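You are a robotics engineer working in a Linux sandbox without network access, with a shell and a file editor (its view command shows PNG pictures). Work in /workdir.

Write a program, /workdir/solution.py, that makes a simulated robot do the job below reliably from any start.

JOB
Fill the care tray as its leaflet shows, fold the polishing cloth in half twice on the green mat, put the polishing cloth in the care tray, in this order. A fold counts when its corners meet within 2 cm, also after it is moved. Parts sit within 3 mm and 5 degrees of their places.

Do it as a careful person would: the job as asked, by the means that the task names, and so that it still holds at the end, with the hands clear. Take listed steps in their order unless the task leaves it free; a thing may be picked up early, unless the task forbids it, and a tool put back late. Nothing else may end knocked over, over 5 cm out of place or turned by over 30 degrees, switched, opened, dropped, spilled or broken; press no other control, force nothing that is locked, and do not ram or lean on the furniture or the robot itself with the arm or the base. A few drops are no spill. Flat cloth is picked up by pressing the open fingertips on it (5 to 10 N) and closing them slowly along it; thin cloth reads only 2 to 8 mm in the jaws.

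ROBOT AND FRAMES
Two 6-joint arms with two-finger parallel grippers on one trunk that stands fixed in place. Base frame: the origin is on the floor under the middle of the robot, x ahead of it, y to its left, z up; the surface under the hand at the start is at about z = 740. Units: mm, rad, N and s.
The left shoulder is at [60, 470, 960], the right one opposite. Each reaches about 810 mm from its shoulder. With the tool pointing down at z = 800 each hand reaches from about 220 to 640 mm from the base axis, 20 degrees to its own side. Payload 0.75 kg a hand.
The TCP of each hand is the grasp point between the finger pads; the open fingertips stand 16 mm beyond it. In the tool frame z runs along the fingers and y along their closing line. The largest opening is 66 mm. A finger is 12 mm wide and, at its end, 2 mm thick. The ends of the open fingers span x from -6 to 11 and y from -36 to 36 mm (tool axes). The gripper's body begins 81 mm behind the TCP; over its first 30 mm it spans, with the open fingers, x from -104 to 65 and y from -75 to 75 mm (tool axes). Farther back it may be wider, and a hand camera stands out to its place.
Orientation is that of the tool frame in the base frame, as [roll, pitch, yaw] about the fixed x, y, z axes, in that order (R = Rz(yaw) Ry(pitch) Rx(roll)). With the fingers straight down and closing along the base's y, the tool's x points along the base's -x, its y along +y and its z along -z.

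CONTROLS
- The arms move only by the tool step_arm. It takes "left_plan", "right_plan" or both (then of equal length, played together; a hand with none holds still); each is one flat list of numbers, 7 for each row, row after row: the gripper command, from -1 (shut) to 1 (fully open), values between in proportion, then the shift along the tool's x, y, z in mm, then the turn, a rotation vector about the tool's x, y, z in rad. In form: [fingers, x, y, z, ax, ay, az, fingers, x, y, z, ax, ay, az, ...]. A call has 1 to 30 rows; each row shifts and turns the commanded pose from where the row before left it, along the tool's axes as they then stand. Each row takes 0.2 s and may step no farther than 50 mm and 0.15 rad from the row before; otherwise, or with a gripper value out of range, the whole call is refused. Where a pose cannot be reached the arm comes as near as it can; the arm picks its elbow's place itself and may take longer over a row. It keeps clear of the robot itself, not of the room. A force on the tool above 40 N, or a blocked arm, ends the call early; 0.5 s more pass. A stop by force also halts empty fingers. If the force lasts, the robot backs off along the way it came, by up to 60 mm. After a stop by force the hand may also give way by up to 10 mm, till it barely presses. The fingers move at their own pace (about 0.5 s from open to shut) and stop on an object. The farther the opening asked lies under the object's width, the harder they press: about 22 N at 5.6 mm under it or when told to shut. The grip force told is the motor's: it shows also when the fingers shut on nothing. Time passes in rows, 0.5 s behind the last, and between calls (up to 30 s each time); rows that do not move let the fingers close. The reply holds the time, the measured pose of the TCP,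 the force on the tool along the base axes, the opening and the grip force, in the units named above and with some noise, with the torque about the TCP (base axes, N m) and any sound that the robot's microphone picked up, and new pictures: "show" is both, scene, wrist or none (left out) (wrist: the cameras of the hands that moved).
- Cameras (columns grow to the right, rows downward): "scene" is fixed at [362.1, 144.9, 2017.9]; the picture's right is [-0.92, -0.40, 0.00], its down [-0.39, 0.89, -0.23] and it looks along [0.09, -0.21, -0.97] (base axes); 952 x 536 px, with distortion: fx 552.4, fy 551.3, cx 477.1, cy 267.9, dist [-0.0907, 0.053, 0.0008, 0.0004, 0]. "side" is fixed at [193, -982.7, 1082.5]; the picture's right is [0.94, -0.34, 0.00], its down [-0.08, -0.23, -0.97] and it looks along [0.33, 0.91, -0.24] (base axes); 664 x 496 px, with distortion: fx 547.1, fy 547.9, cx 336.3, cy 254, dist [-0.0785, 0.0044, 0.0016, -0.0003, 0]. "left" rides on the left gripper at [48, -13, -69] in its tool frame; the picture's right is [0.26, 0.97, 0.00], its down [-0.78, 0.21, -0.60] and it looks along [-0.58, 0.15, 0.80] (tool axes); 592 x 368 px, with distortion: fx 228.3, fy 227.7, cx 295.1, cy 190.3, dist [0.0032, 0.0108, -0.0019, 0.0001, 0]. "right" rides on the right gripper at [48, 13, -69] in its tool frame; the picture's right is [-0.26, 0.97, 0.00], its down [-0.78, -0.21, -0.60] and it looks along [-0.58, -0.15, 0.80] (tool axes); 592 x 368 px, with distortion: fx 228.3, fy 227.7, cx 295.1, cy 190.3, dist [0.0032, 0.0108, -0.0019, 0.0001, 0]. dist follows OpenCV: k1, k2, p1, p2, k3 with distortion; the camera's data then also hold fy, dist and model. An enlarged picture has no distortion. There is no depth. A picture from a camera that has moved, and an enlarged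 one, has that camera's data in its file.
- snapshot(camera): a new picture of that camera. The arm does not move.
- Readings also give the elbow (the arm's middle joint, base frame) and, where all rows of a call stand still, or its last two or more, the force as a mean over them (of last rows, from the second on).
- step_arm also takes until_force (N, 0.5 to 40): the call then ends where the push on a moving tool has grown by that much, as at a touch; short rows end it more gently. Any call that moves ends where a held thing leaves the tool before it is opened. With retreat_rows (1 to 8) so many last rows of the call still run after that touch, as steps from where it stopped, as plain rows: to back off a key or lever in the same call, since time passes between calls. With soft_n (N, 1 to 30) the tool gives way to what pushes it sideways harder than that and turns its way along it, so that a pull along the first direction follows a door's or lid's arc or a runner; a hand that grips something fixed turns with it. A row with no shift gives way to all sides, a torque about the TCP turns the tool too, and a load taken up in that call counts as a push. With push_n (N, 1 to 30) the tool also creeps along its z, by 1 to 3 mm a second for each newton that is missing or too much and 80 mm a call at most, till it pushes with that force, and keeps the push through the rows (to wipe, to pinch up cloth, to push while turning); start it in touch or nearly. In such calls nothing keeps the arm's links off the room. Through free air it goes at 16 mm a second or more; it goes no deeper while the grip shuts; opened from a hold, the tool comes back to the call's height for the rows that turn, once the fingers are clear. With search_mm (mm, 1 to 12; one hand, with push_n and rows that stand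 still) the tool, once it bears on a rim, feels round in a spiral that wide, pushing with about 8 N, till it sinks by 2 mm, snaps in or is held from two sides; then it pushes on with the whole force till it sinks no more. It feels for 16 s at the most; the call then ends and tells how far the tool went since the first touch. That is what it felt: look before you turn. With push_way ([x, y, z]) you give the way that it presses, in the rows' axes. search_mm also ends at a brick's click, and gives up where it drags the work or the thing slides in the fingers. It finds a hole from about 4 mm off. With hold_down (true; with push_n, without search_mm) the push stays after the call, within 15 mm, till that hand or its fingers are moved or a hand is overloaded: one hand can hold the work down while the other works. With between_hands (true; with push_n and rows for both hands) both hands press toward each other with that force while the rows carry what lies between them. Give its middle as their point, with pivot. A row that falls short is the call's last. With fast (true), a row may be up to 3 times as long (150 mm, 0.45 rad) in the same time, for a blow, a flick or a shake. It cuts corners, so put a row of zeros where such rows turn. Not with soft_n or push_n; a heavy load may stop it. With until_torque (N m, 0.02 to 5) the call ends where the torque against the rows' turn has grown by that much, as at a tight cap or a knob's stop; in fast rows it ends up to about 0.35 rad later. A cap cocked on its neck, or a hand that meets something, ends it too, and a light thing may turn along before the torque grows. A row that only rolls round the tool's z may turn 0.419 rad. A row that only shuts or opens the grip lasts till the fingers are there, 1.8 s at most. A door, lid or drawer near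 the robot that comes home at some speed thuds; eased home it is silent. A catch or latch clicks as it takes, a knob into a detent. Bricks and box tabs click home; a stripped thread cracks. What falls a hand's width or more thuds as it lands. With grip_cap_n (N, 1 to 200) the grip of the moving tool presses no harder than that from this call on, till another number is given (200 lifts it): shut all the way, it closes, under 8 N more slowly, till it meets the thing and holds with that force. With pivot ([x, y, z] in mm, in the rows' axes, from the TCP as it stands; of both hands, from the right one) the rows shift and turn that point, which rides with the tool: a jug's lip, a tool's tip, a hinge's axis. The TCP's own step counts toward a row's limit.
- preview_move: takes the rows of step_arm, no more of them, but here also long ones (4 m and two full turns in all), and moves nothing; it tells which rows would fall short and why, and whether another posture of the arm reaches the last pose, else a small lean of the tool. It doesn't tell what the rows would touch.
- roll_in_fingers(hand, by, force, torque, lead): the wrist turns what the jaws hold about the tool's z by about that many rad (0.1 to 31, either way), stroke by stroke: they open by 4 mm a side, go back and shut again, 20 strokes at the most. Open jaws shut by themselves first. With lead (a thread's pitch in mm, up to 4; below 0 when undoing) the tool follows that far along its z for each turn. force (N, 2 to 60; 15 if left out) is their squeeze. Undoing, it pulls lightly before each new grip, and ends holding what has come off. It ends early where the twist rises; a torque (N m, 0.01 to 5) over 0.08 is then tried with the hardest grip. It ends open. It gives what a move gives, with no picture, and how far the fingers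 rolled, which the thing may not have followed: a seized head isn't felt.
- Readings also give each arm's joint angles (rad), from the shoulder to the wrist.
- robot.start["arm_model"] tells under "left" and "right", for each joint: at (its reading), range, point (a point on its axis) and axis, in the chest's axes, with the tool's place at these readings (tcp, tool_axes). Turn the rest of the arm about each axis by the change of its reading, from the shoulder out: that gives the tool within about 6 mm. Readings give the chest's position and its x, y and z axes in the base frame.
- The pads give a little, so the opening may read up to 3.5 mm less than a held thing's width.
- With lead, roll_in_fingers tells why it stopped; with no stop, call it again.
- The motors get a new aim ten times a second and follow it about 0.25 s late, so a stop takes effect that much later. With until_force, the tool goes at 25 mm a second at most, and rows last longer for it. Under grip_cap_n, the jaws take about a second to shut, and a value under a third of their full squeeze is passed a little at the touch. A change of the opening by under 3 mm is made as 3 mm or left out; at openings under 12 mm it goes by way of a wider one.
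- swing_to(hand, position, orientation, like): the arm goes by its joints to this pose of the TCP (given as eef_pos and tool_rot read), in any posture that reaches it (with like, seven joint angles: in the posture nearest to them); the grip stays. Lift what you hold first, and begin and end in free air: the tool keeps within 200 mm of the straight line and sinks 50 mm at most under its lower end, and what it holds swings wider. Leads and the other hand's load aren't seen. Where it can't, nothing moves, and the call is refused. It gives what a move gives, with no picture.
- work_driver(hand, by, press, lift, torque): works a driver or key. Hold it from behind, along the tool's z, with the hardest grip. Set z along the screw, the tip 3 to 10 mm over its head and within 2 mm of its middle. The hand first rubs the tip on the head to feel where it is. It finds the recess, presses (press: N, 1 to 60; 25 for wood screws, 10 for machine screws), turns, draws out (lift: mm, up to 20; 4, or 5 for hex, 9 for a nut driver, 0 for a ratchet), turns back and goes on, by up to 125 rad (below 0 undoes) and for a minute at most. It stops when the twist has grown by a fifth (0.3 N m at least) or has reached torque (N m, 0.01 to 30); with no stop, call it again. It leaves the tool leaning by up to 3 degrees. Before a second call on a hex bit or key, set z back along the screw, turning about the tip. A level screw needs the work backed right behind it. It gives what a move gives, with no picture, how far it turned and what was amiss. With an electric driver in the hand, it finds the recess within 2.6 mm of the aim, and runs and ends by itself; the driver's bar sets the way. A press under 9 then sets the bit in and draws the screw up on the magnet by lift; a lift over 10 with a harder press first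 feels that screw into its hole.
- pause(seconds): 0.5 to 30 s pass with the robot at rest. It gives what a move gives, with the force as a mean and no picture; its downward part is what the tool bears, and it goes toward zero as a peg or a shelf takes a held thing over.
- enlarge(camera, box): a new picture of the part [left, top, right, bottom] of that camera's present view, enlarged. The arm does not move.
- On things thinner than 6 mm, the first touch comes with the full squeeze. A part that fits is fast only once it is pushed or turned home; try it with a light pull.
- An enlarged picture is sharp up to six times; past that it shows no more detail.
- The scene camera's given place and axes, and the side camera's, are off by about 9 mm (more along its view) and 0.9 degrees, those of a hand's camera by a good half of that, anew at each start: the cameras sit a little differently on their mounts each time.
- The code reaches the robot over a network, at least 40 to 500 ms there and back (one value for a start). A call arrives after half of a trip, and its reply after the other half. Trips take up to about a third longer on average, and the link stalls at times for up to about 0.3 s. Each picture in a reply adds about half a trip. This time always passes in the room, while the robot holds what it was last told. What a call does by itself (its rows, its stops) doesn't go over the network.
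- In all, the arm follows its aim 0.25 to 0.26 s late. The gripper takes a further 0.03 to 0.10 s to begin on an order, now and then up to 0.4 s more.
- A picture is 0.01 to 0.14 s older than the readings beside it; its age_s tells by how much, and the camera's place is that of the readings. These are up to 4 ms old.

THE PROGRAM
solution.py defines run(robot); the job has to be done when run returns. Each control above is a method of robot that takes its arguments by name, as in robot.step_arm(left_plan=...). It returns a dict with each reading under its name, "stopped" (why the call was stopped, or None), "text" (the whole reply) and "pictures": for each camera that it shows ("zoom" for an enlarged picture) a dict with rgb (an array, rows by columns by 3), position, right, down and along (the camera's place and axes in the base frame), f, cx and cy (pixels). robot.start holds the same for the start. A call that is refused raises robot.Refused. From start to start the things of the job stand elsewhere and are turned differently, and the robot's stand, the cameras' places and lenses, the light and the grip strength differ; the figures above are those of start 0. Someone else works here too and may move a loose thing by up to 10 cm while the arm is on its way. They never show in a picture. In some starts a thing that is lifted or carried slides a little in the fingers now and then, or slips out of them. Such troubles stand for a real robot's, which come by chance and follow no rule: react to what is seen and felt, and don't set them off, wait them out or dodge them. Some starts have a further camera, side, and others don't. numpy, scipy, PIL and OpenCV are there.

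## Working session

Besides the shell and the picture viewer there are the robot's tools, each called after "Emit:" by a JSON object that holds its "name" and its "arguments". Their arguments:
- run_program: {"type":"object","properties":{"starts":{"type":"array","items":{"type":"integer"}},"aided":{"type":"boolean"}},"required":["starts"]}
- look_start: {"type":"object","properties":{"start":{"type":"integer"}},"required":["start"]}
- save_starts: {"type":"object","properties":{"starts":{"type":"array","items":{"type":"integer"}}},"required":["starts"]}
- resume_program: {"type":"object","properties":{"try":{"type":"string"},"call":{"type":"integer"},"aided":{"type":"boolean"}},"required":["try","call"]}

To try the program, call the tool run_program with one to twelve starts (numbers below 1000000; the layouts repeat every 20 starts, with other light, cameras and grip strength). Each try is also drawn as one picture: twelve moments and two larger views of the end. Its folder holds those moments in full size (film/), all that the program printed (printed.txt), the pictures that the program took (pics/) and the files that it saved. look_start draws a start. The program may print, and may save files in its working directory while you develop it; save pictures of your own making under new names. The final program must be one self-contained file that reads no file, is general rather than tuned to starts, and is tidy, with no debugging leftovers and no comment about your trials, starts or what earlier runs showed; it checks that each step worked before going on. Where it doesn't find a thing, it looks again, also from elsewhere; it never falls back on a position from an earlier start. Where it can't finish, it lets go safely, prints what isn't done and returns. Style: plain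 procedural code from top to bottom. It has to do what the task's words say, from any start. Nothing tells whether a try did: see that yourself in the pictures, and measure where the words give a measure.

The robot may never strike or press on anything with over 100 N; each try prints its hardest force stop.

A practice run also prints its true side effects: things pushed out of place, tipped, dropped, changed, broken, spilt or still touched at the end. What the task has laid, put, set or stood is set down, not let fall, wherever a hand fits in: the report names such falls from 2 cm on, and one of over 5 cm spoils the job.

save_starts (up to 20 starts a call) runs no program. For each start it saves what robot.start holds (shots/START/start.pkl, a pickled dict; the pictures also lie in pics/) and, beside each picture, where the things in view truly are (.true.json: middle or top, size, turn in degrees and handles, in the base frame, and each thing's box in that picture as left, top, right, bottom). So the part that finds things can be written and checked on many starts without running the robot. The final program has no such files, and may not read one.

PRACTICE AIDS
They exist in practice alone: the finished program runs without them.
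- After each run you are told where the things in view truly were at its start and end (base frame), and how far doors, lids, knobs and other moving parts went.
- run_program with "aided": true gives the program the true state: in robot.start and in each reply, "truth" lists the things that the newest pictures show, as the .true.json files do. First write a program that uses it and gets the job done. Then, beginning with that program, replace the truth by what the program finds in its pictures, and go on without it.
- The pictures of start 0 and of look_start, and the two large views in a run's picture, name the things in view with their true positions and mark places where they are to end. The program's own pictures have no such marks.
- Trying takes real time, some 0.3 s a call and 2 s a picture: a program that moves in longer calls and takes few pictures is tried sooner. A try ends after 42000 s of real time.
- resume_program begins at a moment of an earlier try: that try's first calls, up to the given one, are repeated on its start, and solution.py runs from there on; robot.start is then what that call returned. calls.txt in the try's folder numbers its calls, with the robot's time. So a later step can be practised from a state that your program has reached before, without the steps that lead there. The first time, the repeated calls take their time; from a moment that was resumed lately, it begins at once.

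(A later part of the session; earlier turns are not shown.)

```bash
cd /workdir && cat s6_cloth.py
```

```text
# ---------------------------------------------------------------- seeing the cloth

def cloth_points(w, view, middle, half, step):
    """The points of a level grid that the cloth covers in this picture."""
    grid = ground_grid(middle, half, step, bench_z(w) + CLOTH_TOP)
    patch = ndimage.binary_opening(is_cloth(w, view, grid), np.ones((3, 3)))
    return grid[ndimage.binary_fill_holes(largest_patch(ndimage.binary_closing(patch, iterations=round(5 / step))))]


def cloth_outline(w, middle, half):
    """The corners of the cloth within this part of the bench (near left, near right, far right, far left), and its points."""
    points = cloth_points(w, look(w, "scene", ground_grid(middle, half, 20, middle[2]).reshape(-1, 3)), middle, half, 0.7)
    if len(points) < 3000:
        raise Setback("the cloth was not found")
    yaw = wrap(np.radians(cv2.minAreaRect(points[:, :2].astype(np.float32))[2]), np.pi / 2)
    corners = np.array([points[(points @ heading(yaw + np.radians(angle))).argmax()] for angle in (135, -135, -45, 45)])
    note('   cloth', carry(np.linalg.inv(mat_pose(w)), corners)[:, :2].round().astype(int).tolist(), 'area', round(len(points) * 0.49 / 100))
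    return corners, points


def see_cloth(w):
    """Find the whole cloth, with both hands out of the way."""
    for hand in HANDS:
        park(w, hand)
    points = cloth_points(w, look(w, "scene"), mat_pose(w)[:3, 3], (350, 600), 3)
    if len(points) < 300:
        raise Setback("the cloth was not found")
    return cloth_outline(w, (points.min(0) + points.max(0)) / 2, np.ptp(points, axis=0)[:2] / 2 + 25)


def cloth_shape(w, corners, points):
    """How far the work on the cloth has come, going by its outline."""
    share = len(points) * 0.7 ** 2 / CLOTH_SIZE ** 2
    width, depth = (np.linalg.norm(corners[[0, 2]] - corners[others], axis=1).mean() / CLOTH_SIZE for others in ([1, 3], [3, 1]))
    in_tray = carry(np.linalg.inv(tray_pose(w)), points)
    if share > 0.8:
        return "flat"
    if 0.4 < share < 0.6 and width > 0.88 and depth < 0.62:
        return "folded once"
    if 0.18 < share < 0.34 and max(width, depth) < 0.65:
        inside = (np.abs(in_tray[:, :2]) < np.add(TRAY_HALF, 3)).all(1) & (in_tray[:, 0] > INSERT_END - 10)
        return "in the tray" if inside.mean() > 0.97 else "folded twice"
    return "rumpled"


def check_unmoved(w, points):
    """Make sure that no cloth shows outside the place where it was seen."""
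    grid = ground_grid((points.min(0) + points.max(0)) / 2, np.ptp(points, axis=0)[:2] / 2 + 50, 2, points[0, 2])
    yellow = grid[ndimage.binary_opening(is_cloth(w, look(w, "scene", grid[::10, ::10].reshape(-1, 3)), grid), np.ones((3, 3)))]
    outside = (cKDTree(points[::7]).query(yellow)[0] > 7).sum() * 2 ** 2
    note('   outside', outside)
    if outside > 600:
        raise Setback("the cloth has been moved")


def on_outline(points, spot, inward):
    """This spot, moved along `inward` onto the mat at the cloth's outermost edge."""
    near = points[np.abs((points - spot) @ np.cross(UP, inward)) < 10]
    return spot + inward * ((near - spot) @ inward).min() + UP * (MAT_TOP - CLOTH_TOP)


def leftward_of(w, corners):
    """The way across the twice folded cloth from its open side: as it was folded, unless it has been turned since."""
    seen = unit(corners[[0, 3]].mean(0) - corners[[1, 2]].mean(0))
    return w.leftward if seen @ w.leftward > 0.995 else seen


def open_corner(w, corners, points, inward):
    """A frame on the mat at the cloth's far right corner, with x pointing away along its right edge and y inward."""
    far, near = np.cross(inward, UP), points[np.linalg.norm(points - corners[2], axis=1) < 45]
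    return frame(far * (near @ far).max() + inward * (near @ inward).min() + UP * (bench_z(w) + MAT_TOP), np.c_[far, inward, UP])


def read_layers(w, view, corner):
    """Seen from outside, each layer's hem is a step from dark to bright, and the top layer's is the innermost.

    Returns the top layer's corner, and how far inward the next hem lies, both from the outermost corner."""
    local = ground_grid((-18, 20), (32, 36), 0.25, 5)
    xs, ys, grid = local[:, 0, 0], local[0, :, 1], carry(corner, local)
    cloth = largest_patch(ndimage.binary_opening(is_cloth(w, view, grid), iterations=4))
    shade = np.nan_to_num(colours_at(view, grid)[..., :2].mean(-1))
    sharp, soft = (ndimage.gaussian_filter(shade, (4, width), order=(0, 1)) for width in (1.6, 8))
    labels, _ = ndimage.label((sharp - soft > 0.01) & ndimage.binary_dilation(cloth, iterations=5))
    hems = np.isin(labels, [label for label, (rows, _) in enumerate(ndimage.find_objects(labels), 1) if np.ptp(xs[rows]) > 12])
    innermost = np.where(hems, ys, -99).max(1)
    end = np.argmax(np.r_[(np.diff(innermost) < -2) & (xs[1:] > -30), True]) - 4
    if innermost[end] == -99 or cloth[-1].any() or cloth[:, 0].any():
        raise Setback("the cloth's corner is not where it was")
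    outermost = np.array([xs[cloth.any(1)].max(), ys[cloth[xs > -25].any(0)].min()])
    second = ys[hems[end - 20] & (ys < innermost[end - 20] - 3.5)].max(initial=outermost[1])
    return (xs[end], innermost[end] - 2.7) - outermost, max(0, second - 1.5 - outermost[1])


# ---------------------------------------------------------------- gripping the cloth

def can_follow(w, hand, poses, gap):
    """Whether the arm can pass through these poses with the hand's body clear of everything."""
    points = hand_points(gap)
    body = points[points[:, 2] < -20]
    way = [nudged(a, difference(b, a) * share) for a, b in zip(poses, poses[1:]) for share in np.linspace(0, 1, 2 + int(np.linalg.norm(difference(b, a)[:3]) / 15))]
    return (within_reach(w, hand, poses[0]) and all(reach_to_spare(w, hand, pose, True) > 12 for pose in way)
            and all(room_around(w, carry(pose, body)) > 7 for pose in way[::2]))


def pressing(w, hand, force):
    """The options for pressing down, and a little toward the shoulder, or the soft arm would skid outward."""
    pose = true_pose(w, hand)
    way = unit(-UP - 0.45 * heading(bearing(pose[:3, 3] - w.arms[hand].shoulder))) @ pose[:3, :3]
    return dict(push_n=force, push_way=[float(value) for value in way])


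def hover(w, hand, pose, opening):
    w.arms[hand].gap, above = opening, shifted(pose, UP * 18)
    if np.linalg.norm(difference(above, true_pose(w, hand))[:3]) > 8:
        travel(w, hand, above)


def land(w, hand, pose):
    """Bring the hovering fingertips down on this pose till they touch, and again if they are off it."""
    aim = pose
    for attempt in range(4):
        if attempt:
            glide(w, {hand: [shifted(true_pose(w, hand), UP * 35), shifted(aim, UP * 18)]}, 8)
        glide(w, {hand: [shifted(aim, UP * 7)]}, 4)
        glide(w, {hand: [shifted(aim, -UP * 5)]}, 3, until_force=4)
        miss = (true_pose(w, hand) - pose)[:3, 3] * [1, 1, 0]
        note('   land', hand, (miss @ pose[:3, :2]).round(1))
        if (np.abs(miss @ pose[:3, :2]) < (3.5, 2.2)).all():
            return
        aim = shifted(aim, -0.6 * miss)


def shut_on_cloth(w, hand, thinnest, thickest, force):
    """Ease the push, so that the fingers can slide, and shut them fully. Returns whether they hold cloth as they should."""
    arm = w.arms[hand]
    note('   closed', w.reading[hand + "_finger_gap"], round(w.reading[hand + '_finger_force']))
    waiting = w.reading[hand + "_finger_gap"] * (w.reading[hand + "_finger_force"] < 5)
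    set_gap(w, {hand: [waiting] * 3 + [0, 0]}, **pressing(w, hand, force))
    if w.reading[hand + "_finger_force"] < 15 or w.reading[hand + "_finger_gap"] > thickest:
        note('   weak', w.reading[hand + "_finger_gap"], w.reading[hand + "_finger_force"])
        set_gap(w, {hand: [w.reading[hand + "_finger_gap"] + 4.5, 0, 0]})
    note('   shut', w.reading[hand + "_finger_gap"], round(w.reading[hand + '_finger_force']))
    if not thinnest < w.reading[hand + "_finger_gap"] < thickest:
        set_gap(w, {hand: [30, 30]})
        return False
    arm.load, arm.trail = w.reading[hand + "_finger_gap"], [true_pose(w, hand)]
    return True


def pinch(w, hand, pose):
    """Press the open fingertips on flat cloth and close them slowly along it."""
    for opening in PINCH_OPENINGS:
        hover(w, hand, pose, opening)
        land(w, hand, pose)
        gaps = [*closing(opening, 10.5), 0, 0]
        play(w, {hand: [true_pose(w, hand)] * len(gaps)}, {hand: gaps}, **pressing(w, hand, 9.0))
        if shut_on_cloth(w, hand, 1.2, 5.5, 1.0):
            return
    raise Setback(f"the {hand} hand did not get the cloth")


def fingertips(w, hand, inward):
    """The outer and the inner fingertip."""
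    tips = carry(true_pose(w, hand), [(0, side * w.reading[hand + "_finger_gap"] / 2, 0) for side in (1, -1)])
    return tips[np.argsort(tips @ inward)]


def rocked(pin, inward, axes, gap, climb):
    """The pose with the inner fingertip at `pin`, and by `climb` higher than the outer one."""
    tilt = turn(np.cross(inward, UP) * np.arcsin(climb / gap))
    return frame(pin - tilt @ inward * gap / 2, tilt @ axes)


def closing(first, last):
    """Openings from the first to the last, in steps that the gripper does not leave out."""
    return np.linspace(first, last, 1 + int((first - last) / 3.3))


def rock(w, hand, inward, floor, steps, force, shut=False):
    """While pressing, close toward the inner fingertip, with the outer one at the height `floor`.

    A step gives the opening, how much higher the inner tip is, and how far it is aimed inward.
    Returns the height at which the outer tip ends."""
    outer, inner = fingertips(w, hand, inward)
    level = turn(np.cross(UP, inward) * np.arcsin(unit(inner - outer)[2])) @ true_pose(w, hand)[:3, :3]
    track = [rocked(np.r_[inner[:2], floor + climb] + inward * ahead, inward, level, gap, climb) for gap, climb, ahead in steps]
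    play(w, {hand: track + track[-1:] * 2 * shut}, {hand: [step[0] for step in steps] + [0, 0] * shut}, **pressing(w, hand, force))
    return fingertips(w, hand, inward)[0, 2]


def scoop_pose(edge, inward, axes, layers, opening):
    """The pose in which a scoop at this point of the lowest layer's edge begins, with the inner fingertip down."""
    return rocked(edge + inward * (SCOOP_DEPTHS[layers] + 3.5) + UP * LAYER * layers, inward, axes, opening, LAYER * layers - 2.5)


def scoop(w, hand, points, edge, inward, axes, layers, opening):
    """Take all layers at their edge, and lift it a little.

    The inner fingertip feels how thick they are. The outer one slides along the mat up to them.
    Then the inner one pins them, so that they rise into a ridge, and comes off before the fingers shut on that."""
    hover(w, hand, scoop_pose(edge, inward, axes, layers, opening), opening)
    check_unmoved(w, points)
    land(w, hand, scoop_pose(edge, inward, axes, layers, opening))
    _where = lambda tag: note('  ', tag, ((fingertips(w, hand, inward) - edge) @ inward).round(1), (fingertips(w, hand, inward)[:, 2] - bench_z(w) - MAT_TOP).round(1), w.reading[hand + '_force'][2]) or _close(w, hand)
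    set_gap(w, {hand: [opening] * 5}, **pressing(w, hand, 3.5))
    _where('felt')
    top, thick, clear, depth = fingertips(w, hand, inward)[1, 2], LAYER * layers, 6.0, SCOOP_DEPTHS[layers]
    floor = rock(w, hand, inward, top - thick, [(gap, clear, 0) for gap in [*closing(opening, depth), depth]], 3.5)
    thick, slack = np.clip(top - floor, 0.6 * thick, 1.6 * thick), 0.3 * layers - 0.8
    _where(f'jog {top - floor:.1f}')
    lack = np.clip(depth - (fingertips(w, hand, inward)[1] - edge) @ inward, -5, 4)
    lack *= abs(lack) > 1.5 and layers == 4
    gaps = [depth + 2 * lack] * 2 + list(closing(depth + 2 * lack, 14.6)) + [14.6]
    steps = [(gap, thick + np.interp(gap, (14.6, 18, 25), (2.5, 0.9 + slack, slack)), lack + np.clip(1.5 * k - 3, 0, {2: 0.5, 4: 3}[layers])) for k, gap in enumerate(gaps)]
    rock(w, hand, inward, floor, [(gaps[0], clear, lack)] + steps, 9.0, shut=layers == 2)
    _where('swept')
    thinnest, push = {2: (1.2, 2.5), 4: (3.25, 1.0)}[layers]
    if not shut_on_cloth(w, hand, thinnest, 8.6, push):
        raise Setback(f"the {hand} hand did not get the cloth")
    _close(w, hand)
    glide(w, {hand: [shifted(true_pose(w, hand), UP * 15 + inward * 4)]}, 8)
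    note('   lifted', w.reading[hand + '_finger_gap'], round(w.reading[hand + '_finger_force']))
    if w.reading[hand + "_finger_gap"] < thinnest:
        raise Setback(f"a layer of the cloth slid out of the {hand} hand")


def release(w, paths, opening):
    """Open the fingers only a little, so that the layers stay, and take them away through these poses."""
    set_gap(w, {hand: np.linspace(opening / 2.7, opening, 4) for hand in paths})
    glide(w, paths, 12)


def put_cloth_back(w):
    """Each hand that still holds the cloth goes back the way that it came, and lets go."""
    holders = [hand for hand in HANDS if w.arms[hand].load and not w.arms[hand].holds]
    if holders:
        count = min(len(w.arms[hand].trail) for hand in holders)
        try:
            glide(w, {hand: w.arms[hand].trail[:0:-1][:count - 1] + [shifted(w.arms[hand].trail[0], UP * 5)] for hand in holders}, 12)
        finally:
            release(w, {hand: [true_pose(w, hand) @ frame(UP * -40)] for hand in holders}, 26)


# ---------------------------------------------------------------- folding

def first_way(w, hand, grip, half, offset):
    """The price of the least leaning poses by which a hand takes its end of the middle line to the front, and these."""
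    side = SIDE[hand]
    for price, first, last in sorted((abs(first - 20) + abs(last - 20) + abs(first - last), first, last)
                                     for first in range(16, 45, 4) for last in range(4, 29, 4)):
        poses = [mat_pose(w) @ frame(offset + (x, side * (half - ease), z), turn([0, -np.radians(tilt), 0]) @ hand_axes(
            -side * np.pi / 2, np.radians(np.interp(x, (-60, 10), (last, first))))) for x, z, tilt, ease in FIRST_FOLD]
        poses = [grip @ frame(0, turn([0, -np.radians(first), 0]))] + poses[:-1] + [poses[-2] @ frame(UP * -35), poses[-1]]
        if can_follow(w, hand, poses, 30):
            return price, poses
    return np.inf, None


def plan_first_fold(w, corners):
    """Each hand's poses for the first fold, placed so that the later steps are within reach too."""
    middles = {"left": corners[[0, 3]].mean(0), "right": corners[[1, 2]].mean(0)}
    across, leftward = unit(middles["left"] - middles["right"]), mat_pose(w)[:3, 1]
    size = np.linalg.norm(corners[[0, 1]] - corners[[3, 2]], axis=1).mean()
    grips = {hand: frame(middles[hand] - side * PINCH_INSET * across, hand_axes(bearing(-side * across))) for hand, side in SIDE.items()}
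    best = (np.inf, None)
    for shift in (10, 20, 0, -10, -20):
        offset = np.array([max(-10, NEAREST_CREASE - w.state[0] - FIRST_FOLD[-2][0]), shift, 0])
        middle = carry(mat_pose(w), offset + (FIRST_FOLD[-2][0] + 56, 0, MAT_TOP))
        later = second_way(w, middle + leftward * 144, -leftward, 288)[0] + 2 * np.degrees(stowing_way(w, middle - leftward * 144, leftward, 0, SCOOP_OPENING)[0])
        if later < best[0]:
            ways = {hand: first_way(w, hand, grips[hand], size / 2 - PINCH_INSET + 5, offset) for hand in HANDS}
            price = later + sum(price for price, _ in ways.values()) + abs(shift - 14) / 2
            note('   plan', offset, round(later, 1), [price for price, _ in ways.values()])
            best = min(best, (price, {hand: poses for hand, (_, poses) in ways.items()}), key=lambda plan: plan[0])
    if best[1] is None:
        raise Stuck("the cloth is out of reach")
    return best[1]


def fold_first(w, corners, points):
    """Pinch both ends of the middle line, lift till the halves hang together, and lay them down toward the robot."""
    ways = plan_first_fold(w, corners)
    for hand in HANDS:
        hover(w, hand, ways[hand][0], PINCH_OPENINGS[0])
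    check_unmoved(w, points)
    for hand in HANDS:
        pinch(w, hand, ways[hand][0])
    glide(w, {hand: [shifted(true_pose(w, hand), UP * 90), ways[hand][1]] for hand in HANDS}, 15)
    note('   hang', np.linalg.norm((true_pose(w, 'left') - true_pose(w, 'right'))[:3, 3]).round(1), [w.reading[h + k] for h in HANDS for k in ('_finger_gap', '_finger_force')])
    _hang(w)
    glide(w, {hand: ways[hand][1:6] for hand in HANDS}, 12)
    glide(w, {hand: ways[hand][6:7] for hand in HANDS})
    release(w, {hand: [true_pose(w, hand) @ frame(UP * -35), ways[hand][-1]] for hand in HANDS}, 22)


def folding_poses(goal, inward, lean, tilt):
    """Poses that carry the gripped edge over to the point `goal` of the other one. The last two unroll the hem."""
    steps = [(243, 40, 0.15), (203, 78, 0.35), (153, 105, 0.55), (100, 72, 0.8), (50, 18, 1), (29, 38, 1), (14, 53, 1)]
    return [frame(goal - back * inward + UP * z, hand_axes(bearing(inward) + np.pi / 2, *np.radians([lean, -tilt * share])))
            for back, z, share in steps]


def second_way(w, edge, inward, length):
    """The best way to fold this edge of the strip over: its price, hand, lean, tilt, and how far the strip is first pulled back."""
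    ways = [(1.5 * lean + abs(tilt + 12) + pull / 10, hand, lean, tilt, pull) for lean in (0, 6, 12, 18, 24, 30)
            for hand, tilts, pulls in (("left", range(0, 37, 6), (0, 30, 60, 90)), ("right", (-12, 0, 12), (0,))) for tilt in tilts for pull in pulls]
    for price, hand, lean, tilt, pull in sorted(ways):
        first = scoop_pose(edge, inward, hand_axes(bearing(inward) + np.pi / 2, np.radians(lean)), 2, SCOOP_OPENING)
        last = rocked(edge + inward * 40, inward, hand_axes(bearing(inward) + np.pi / 2, np.radians(lean)), 14.6, 4.5)
        goal = edge + (length - pull) * inward
        swept = carry(frame(edge - inward * pull + UP * 10, first[:3, :3]), [(x, 0, 0) for x in range(-80, 81, 20)])
        if (within_reach(w, "right", frame(goal, hand_axes(0.0))) or not pull) and (not pull or room_around(w, swept) > 10) and can_follow(
                w, hand, [first, last] + folding_poses(goal, inward, lean, tilt), 50):
            return price, hand, lean, tilt, pull
    return np.inf, None, 0, 0, 0


def fold_second(w, corners, points):
    """Scoop up the middle of the left edge, both layers, and carry it over to the right one."""
    inward = unit(corners[2] - corners[3])
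    edge, goal = on_outline(points, corners[[0, 3]].mean(0), inward), on_outline(points, corners[[1, 2]].mean(0), -inward)
    _, hand, lean, tilt, pull = second_way(w, edge, inward, (goal - edge) @ inward)
    if hand is None:
        raise Stuck("the folded cloth is out of reach")
    note('fold 2:', hand, 'lean', lean, 'tilt', tilt, 'pull', pull, 'length', round((goal - edge) @ inward))
    scoop(w, hand, points, edge, inward, hand_axes(bearing(inward) + np.pi / 2, np.radians(lean)), 2, SCOOP_OPENING)
    thin = w.reading[hand + "_finger_gap"] < 3.6
    if thin and not w.scooped_again:
        w.scooped_again = True
        raise Setback(f"the {hand} hand may hold only the upper layer")
    aside = (true_pose(w, hand)[:3, 3] - edge) @ np.cross(UP, inward)
    if pull:
        glide(w, {hand: [shifted(true_pose(w, hand), -inward * pull - UP * 3)]}, 10)
        corners, points = cloth_outline(w, goal - inward * (pull + 40), (100, 90))
        inward = unit((corners[[1, 2]].mean(0) + aside * np.cross(UP, inward) - true_pose(w, hand)[:3, 3]) * [1, 1, 0])
        before = goal  # DEV
        goal = on_outline(points, corners[[1, 2]].mean(0), -inward)
        note('   pulled', (goal - before).round(), 'yaw', np.degrees(bearing(inward)).round(1), 'taut', ((goal - true_pose(w, hand)[:3, 3]) @ inward).round(1)); _judge(w, 'FOLD1')
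    w.lower_edge, w.leftward, w.overhang = goal, -inward, None
    poses = folding_poses(goal + aside * np.cross(UP, inward) - 10 * thin * inward, inward, lean, tilt)
    glide(w, {hand: poses[:-2]}, 12)
    note('   laid', (true_pose(w, hand) - poses[-3])[:3, 3].round(), w.reading[hand + '_finger_gap'])
    set_gap(w, {hand: np.linspace(12, 32, 4)})
    glide(w, {hand: poses[-2:]}, 12)


def leaning_to_reach(w, base, spot, yaw):
    """The least leaning pose in which the right hand reaches this spot of the frame `base`."""
    for lean in np.radians(np.arange(0, 43, 6)):
        pose = base @ frame(spot, hand_axes(yaw, lean))
        if can_follow(w, "right", [pose, shifted(pose, UP * 30)], w.arms["right"].gap):
            return pose
    raise Setback("the cloth's corner is out of reach")


def drag(w, spot, shift, corner):
    """Slide the upper layers over the lower ones, under the shut fingertips of the right hand."""
    hand = "right"
    w.arms[hand].gap = 0.0
    pose = leaning_to_reach(w, corner, spot, 0)
    travel(w, hand, shifted(pose, UP * 22))
    glide(w, {hand: [shifted(pose, UP * 14)]}, 4)
    glide(w, {hand: [pose]}, 3, until_force=3)
    first = true_pose(w, hand)  # DEV
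    goal, stroke = true_pose(w, hand)[:3, 3] + shift, shift + 4 * unit(shift) + 2 * corner[:3, 0]
    for _ in range(3):
        glide(w, {hand: [shifted(true_pose(w, hand), stroke)]}, 3, **pressing(w, hand, 2.0))
        note('   drawn', (shift @ corner[:3, :2]).round(), ((true_pose(w, hand) - first)[:3, 3] @ corner[:3, :3]).round(1), 'z', round(first[2, 3] - corner[2, 3], 1))
        stroke = (goal - true_pose(w, hand)[:3, 3]) * [1, 1, 0]
        if stroke @ unit(shift) < 2.5:
            break
    glide(w, {hand: [shifted(true_pose(w, hand), UP * 30)]}, 8)


def square_cloth(w):
    """Look at the four corners from close by. If they lie apart, slide the upper two toward the lower two."""
    corners, points = see_cloth(w)
    if w.overhang is None:
        unmoved = np.linalg.norm(w.lower_edge + 75 * w.leftward - corners.mean(0)) < 25
        w.overhang = np.clip((w.lower_edge - on_outline(points, w.lower_edge, w.leftward)) @ w.leftward, -3, 30) if unmoved else 0.0
    for enough in (13, 16, 18, 20, np.inf):
        corner = open_corner(w, corners, points, leftward_of(w, corners))
        if enough > 13: _judge(w, f'FOLD2 sq{enough}')  # DEV
        w.arms["right"].gap = OPEN
        travel(w, "right", leaning_to_reach(w, corner, (-22, 15, 50), np.pi / 2))
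        view = look(w, "right", carry(corner, [(x, y, z) for x in (-60, 14) for y in (-16, 56) for z in (0, 12)]))
        _keep_corner(w, view, corner, enough)
        top, second = read_layers(w, view, corner)
        short, beyond = top[1] - max(0, w.overhang), max(0, w.overhang) - second
        apart = np.hypot(top[0], max(short, beyond + 4))
        shift = np.array([max(0, -8 - top[0]), min(1 + (beyond - short) / 2, np.inf if beyond > 12 else 0), 0])
        note('   layers', top, round(second, 1), 'overhang', round(w.overhang, 1), 'shift', shift[:2].round(), 'apart', round(apart, 1))
        if apart < enough or np.linalg.norm(shift) < 3.5:
            break
        drag(w, (top[0] - 28, top[1] + 25, 0), corner[:3, :3] @ shift, corner)
        w.overhang -= max(0, shift[1])
        corners, points = see_cloth(w)
    if apart > 20:
        print("The cloth's corners could not be brought within 2 cm of each other.")


def stowing_way(w, edge, inward, aside, opening):
    """The least lean with which the right hand can take the folded cloth to the bay, and its poses."""
    yaw = bearing(inward) - np.pi / 2
    lifts = [(45, 45, 12), (65, 100, 15), (60, 160, 15)]
    steps = [(55, 160, 15), (58, 112, 17), (26, 80, 20), (-12, 56, 22), (-46, 38, 22)]
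    for lean in np.radians([0, 6, 12, 18, 24, 30, 38]):
        poses = [scoop_pose(edge, inward, hand_axes(yaw, lean), 4, opening)] + [
            frame(edge + along * inward + UP * z, hand_axes(yaw, lean, np.radians(tilt))) for along, z, tilt in lifts] + [
            tray_pose(w) @ frame((BAY_MIDDLE[0] + aside, y, TRAY_FLOOR + z), hand_axes(0, lean, np.radians(tilt))) for y, z, tilt in steps]
        if can_follow(w, "right", poses[:4], opening) and can_follow(w, "right", poses[3:], 32):
            return lean, poses
    return np.inf, None


def stow_cloth(w, corners, points):
    """Scoop up all four layers at their open side, let them hang over the bay and lay them down in it."""
    hand, inward = "right", leftward_of(w, corners)
    edge = on_outline(points, corners[[1, 2]].mean(0) + np.cross(inward, UP), inward) + w.overhang * inward
    opening, aside = min(OPEN, SCOOP_OPENING + max(0, w.overhang - 3)), (edge - corners.mean(0)) @ np.cross(inward, UP)
    see_tray(w)
    lean, poses = stowing_way(w, edge, inward, aside, opening)
    if poses is None:
        raise Stuck("the folded cloth is out of reach")
    note('carry: lean', np.degrees(lean).round(), 'overhang', round(w.overhang, 1))
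    planned = tray_pose(w)
    scoop(w, hand, points, edge, inward, hand_axes(bearing(inward) - np.pi / 2, lean), 4, opening)
    glide(w, {hand: poses[1:4]}, 15)
    track_tray(w)
    note('   tray', difference(tray_pose(w), planned)[[0, 1, 5]] * [1, 1, 57])
    poses = [tray_pose(w) @ np.linalg.inv(planned) @ pose for pose in poses]
    glide(w, {hand: poses[4:5]}, 15)
    note('   over', w.reading[hand + '_finger_gap'])
    glide(w, {hand: poses[5:]}, 10)
    release(w, {hand: [true_pose(w, hand) @ frame(UP * -60)]}, 32)


def change_cloth(w, work, before, after):
    """Do this work on the cloth, if it has the shape for it, and see what has come of it."""
    corners, points = see_cloth(w)
    if cloth_shape(w, corners, points) == before:
        try:
            work(w, corners, points)
        finally:
            put_cloth_back(w)
        corners, points = see_cloth(w)
    shape = cloth_shape(w, corners, points)
    _judge(w, {'folded once': 'FOLD1', 'folded twice': 'FOLD2', 'in the tray': 'BAY'}[after])
    if shape == before:
        raise Setback(f"the cloth is still {before}")
    if shape != after:
        raise Stuck(f"the cloth is {shape} instead of {after}")
```

```bash
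cd /workdir && cat s7_run.py r1.py tt.sh nn.sh build.sh
```

```text
# ---------------------------------------------------------------- the job

def persist(w, step, *arguments, tries=8):
    """Repeat a step after each setback, that often at the most."""
    for attempt in range(tries):
        try:
            for hand in HANDS if attempt else ():
                rise(w, hand, 130)
            return step(w, *arguments)
        except Setback as setback:
            print(f"Trying again: {setback}.")
            note('SETBACK', setback, len(w.robot.log))
    raise Stuck(f"a step failed {tries} times")


def clear_hands(w):
    """Set down what a hand still holds, and take both hands away."""
    for hand in HANDS:
        name = w.arms[hand].holds
        if name:
            set_down(w, hand, standing_places(name, relay_spot(w, name)))
        park(w, hand)


def run(robot):
    w = begin(robot)
    steps = [("finding the mat and the tray", survey)]
    steps += [(f"putting the {name} in the tray", bring_to_tray, name) for name in PARTS]
    steps += [("checking the filled tray", check_tray),
              ("folding the cloth once", change_cloth, fold_first, "flat", "folded once"),
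              ("folding it a second time", change_cloth, fold_second, "folded once", "folded twice"),
              ("squaring its corners", square_cloth),
              ("putting it in the tray", change_cloth, stow_cloth, "folded twice", "in the tray")]
    for index, (_, *step) in enumerate(steps):
        try:
            persist(w, *step)
        except (Stuck, robot.Refused) as trouble:
            print(f"Stopped: {trouble}. Not done: {', '.join(step[0] for step in steps[index:])}.")
            try:
                persist(w, clear_hands, tries=3)
            except (Stuck, robot.Refused) as trouble:
                print(f"The hands could not be taken away: {trouble}.")
            return
    print("The parts and the folded cloth are in the tray.")

_begin, _persist = begin, persist
def begin(robot):
    w = _begin(robot); m = _truth(robot.start).get('green mat_top'); w.true_mat = m['top'] if m else None; w.step_no = 0
    return w
def persist(w, step, *arguments, **kw):
    _persist(w, step, *arguments, **kw); w.step_no += 1; _save(w, f'step{w.step_no}')
#!/bin/bash
# compact whole-job summary
cd /workdir; n=$(ls runs | tail -1 | cut -d_ -f1); for d in runs/${1:-$n}_*; do
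echo -n "${d##*start} seat$(grep -c 'checkpoint step[2-8] ' $d/notes.txt) "
grep -E 'FOLD|swept|lifted|BAY|SETBACK|overhang|layers|limit|!! short' $d/notes.txt | sed -E 's/ top [0-9.]+//; s/from FR: //; s/swept \[ *(\S+) +(\S+) *\].*/sw\2/; s/(FOLD1) gaps ([0-9]+ [0-9]+).*/F1 \2/; s/, /,/g; s/carry: lean ([0-9]+).0 overhang/| oh/; s/lifted /l/; s/SETBACK the /!/; s/SETBACK /!/; s/worst //; s/layers.*shift (\[.*\]) apart/sh\1 ap/; s/!! [0-9]+ stopped.*limit.*/FORCE/; s/!! short.*/SHORT/; s/FOLD2/F2/; s/N[RL] |FL //g' | tr '\n' ' ' | tr -s ' '; grep -E "Error|Stopped|could not" $d/printed.txt | cut -c1-120 | tr '\n' ' '; echo; done
#!/bin/bash
# notes of the newest run (all its starts), filtered by an optional pattern
cd /workdir; n=$(ls runs | tail -1 | cut -d_ -f1); for d in runs/${2:-$n}_*; do echo "== $d"; grep -E "${1:-.}" $d/notes.txt | cut -c1-190; grep -E "Error|Stuck|Setback|not done" $d/printed.txt | cut -c1-160; done
#!/bin/bash
cd /workdir; cat s[0-8]_*.py "$@" devhook.py > solution.py; python3 -m py_compile solution.py
```

```bash
cd /workdir && ./build.sh r1.py
```

```text
(no output)
```

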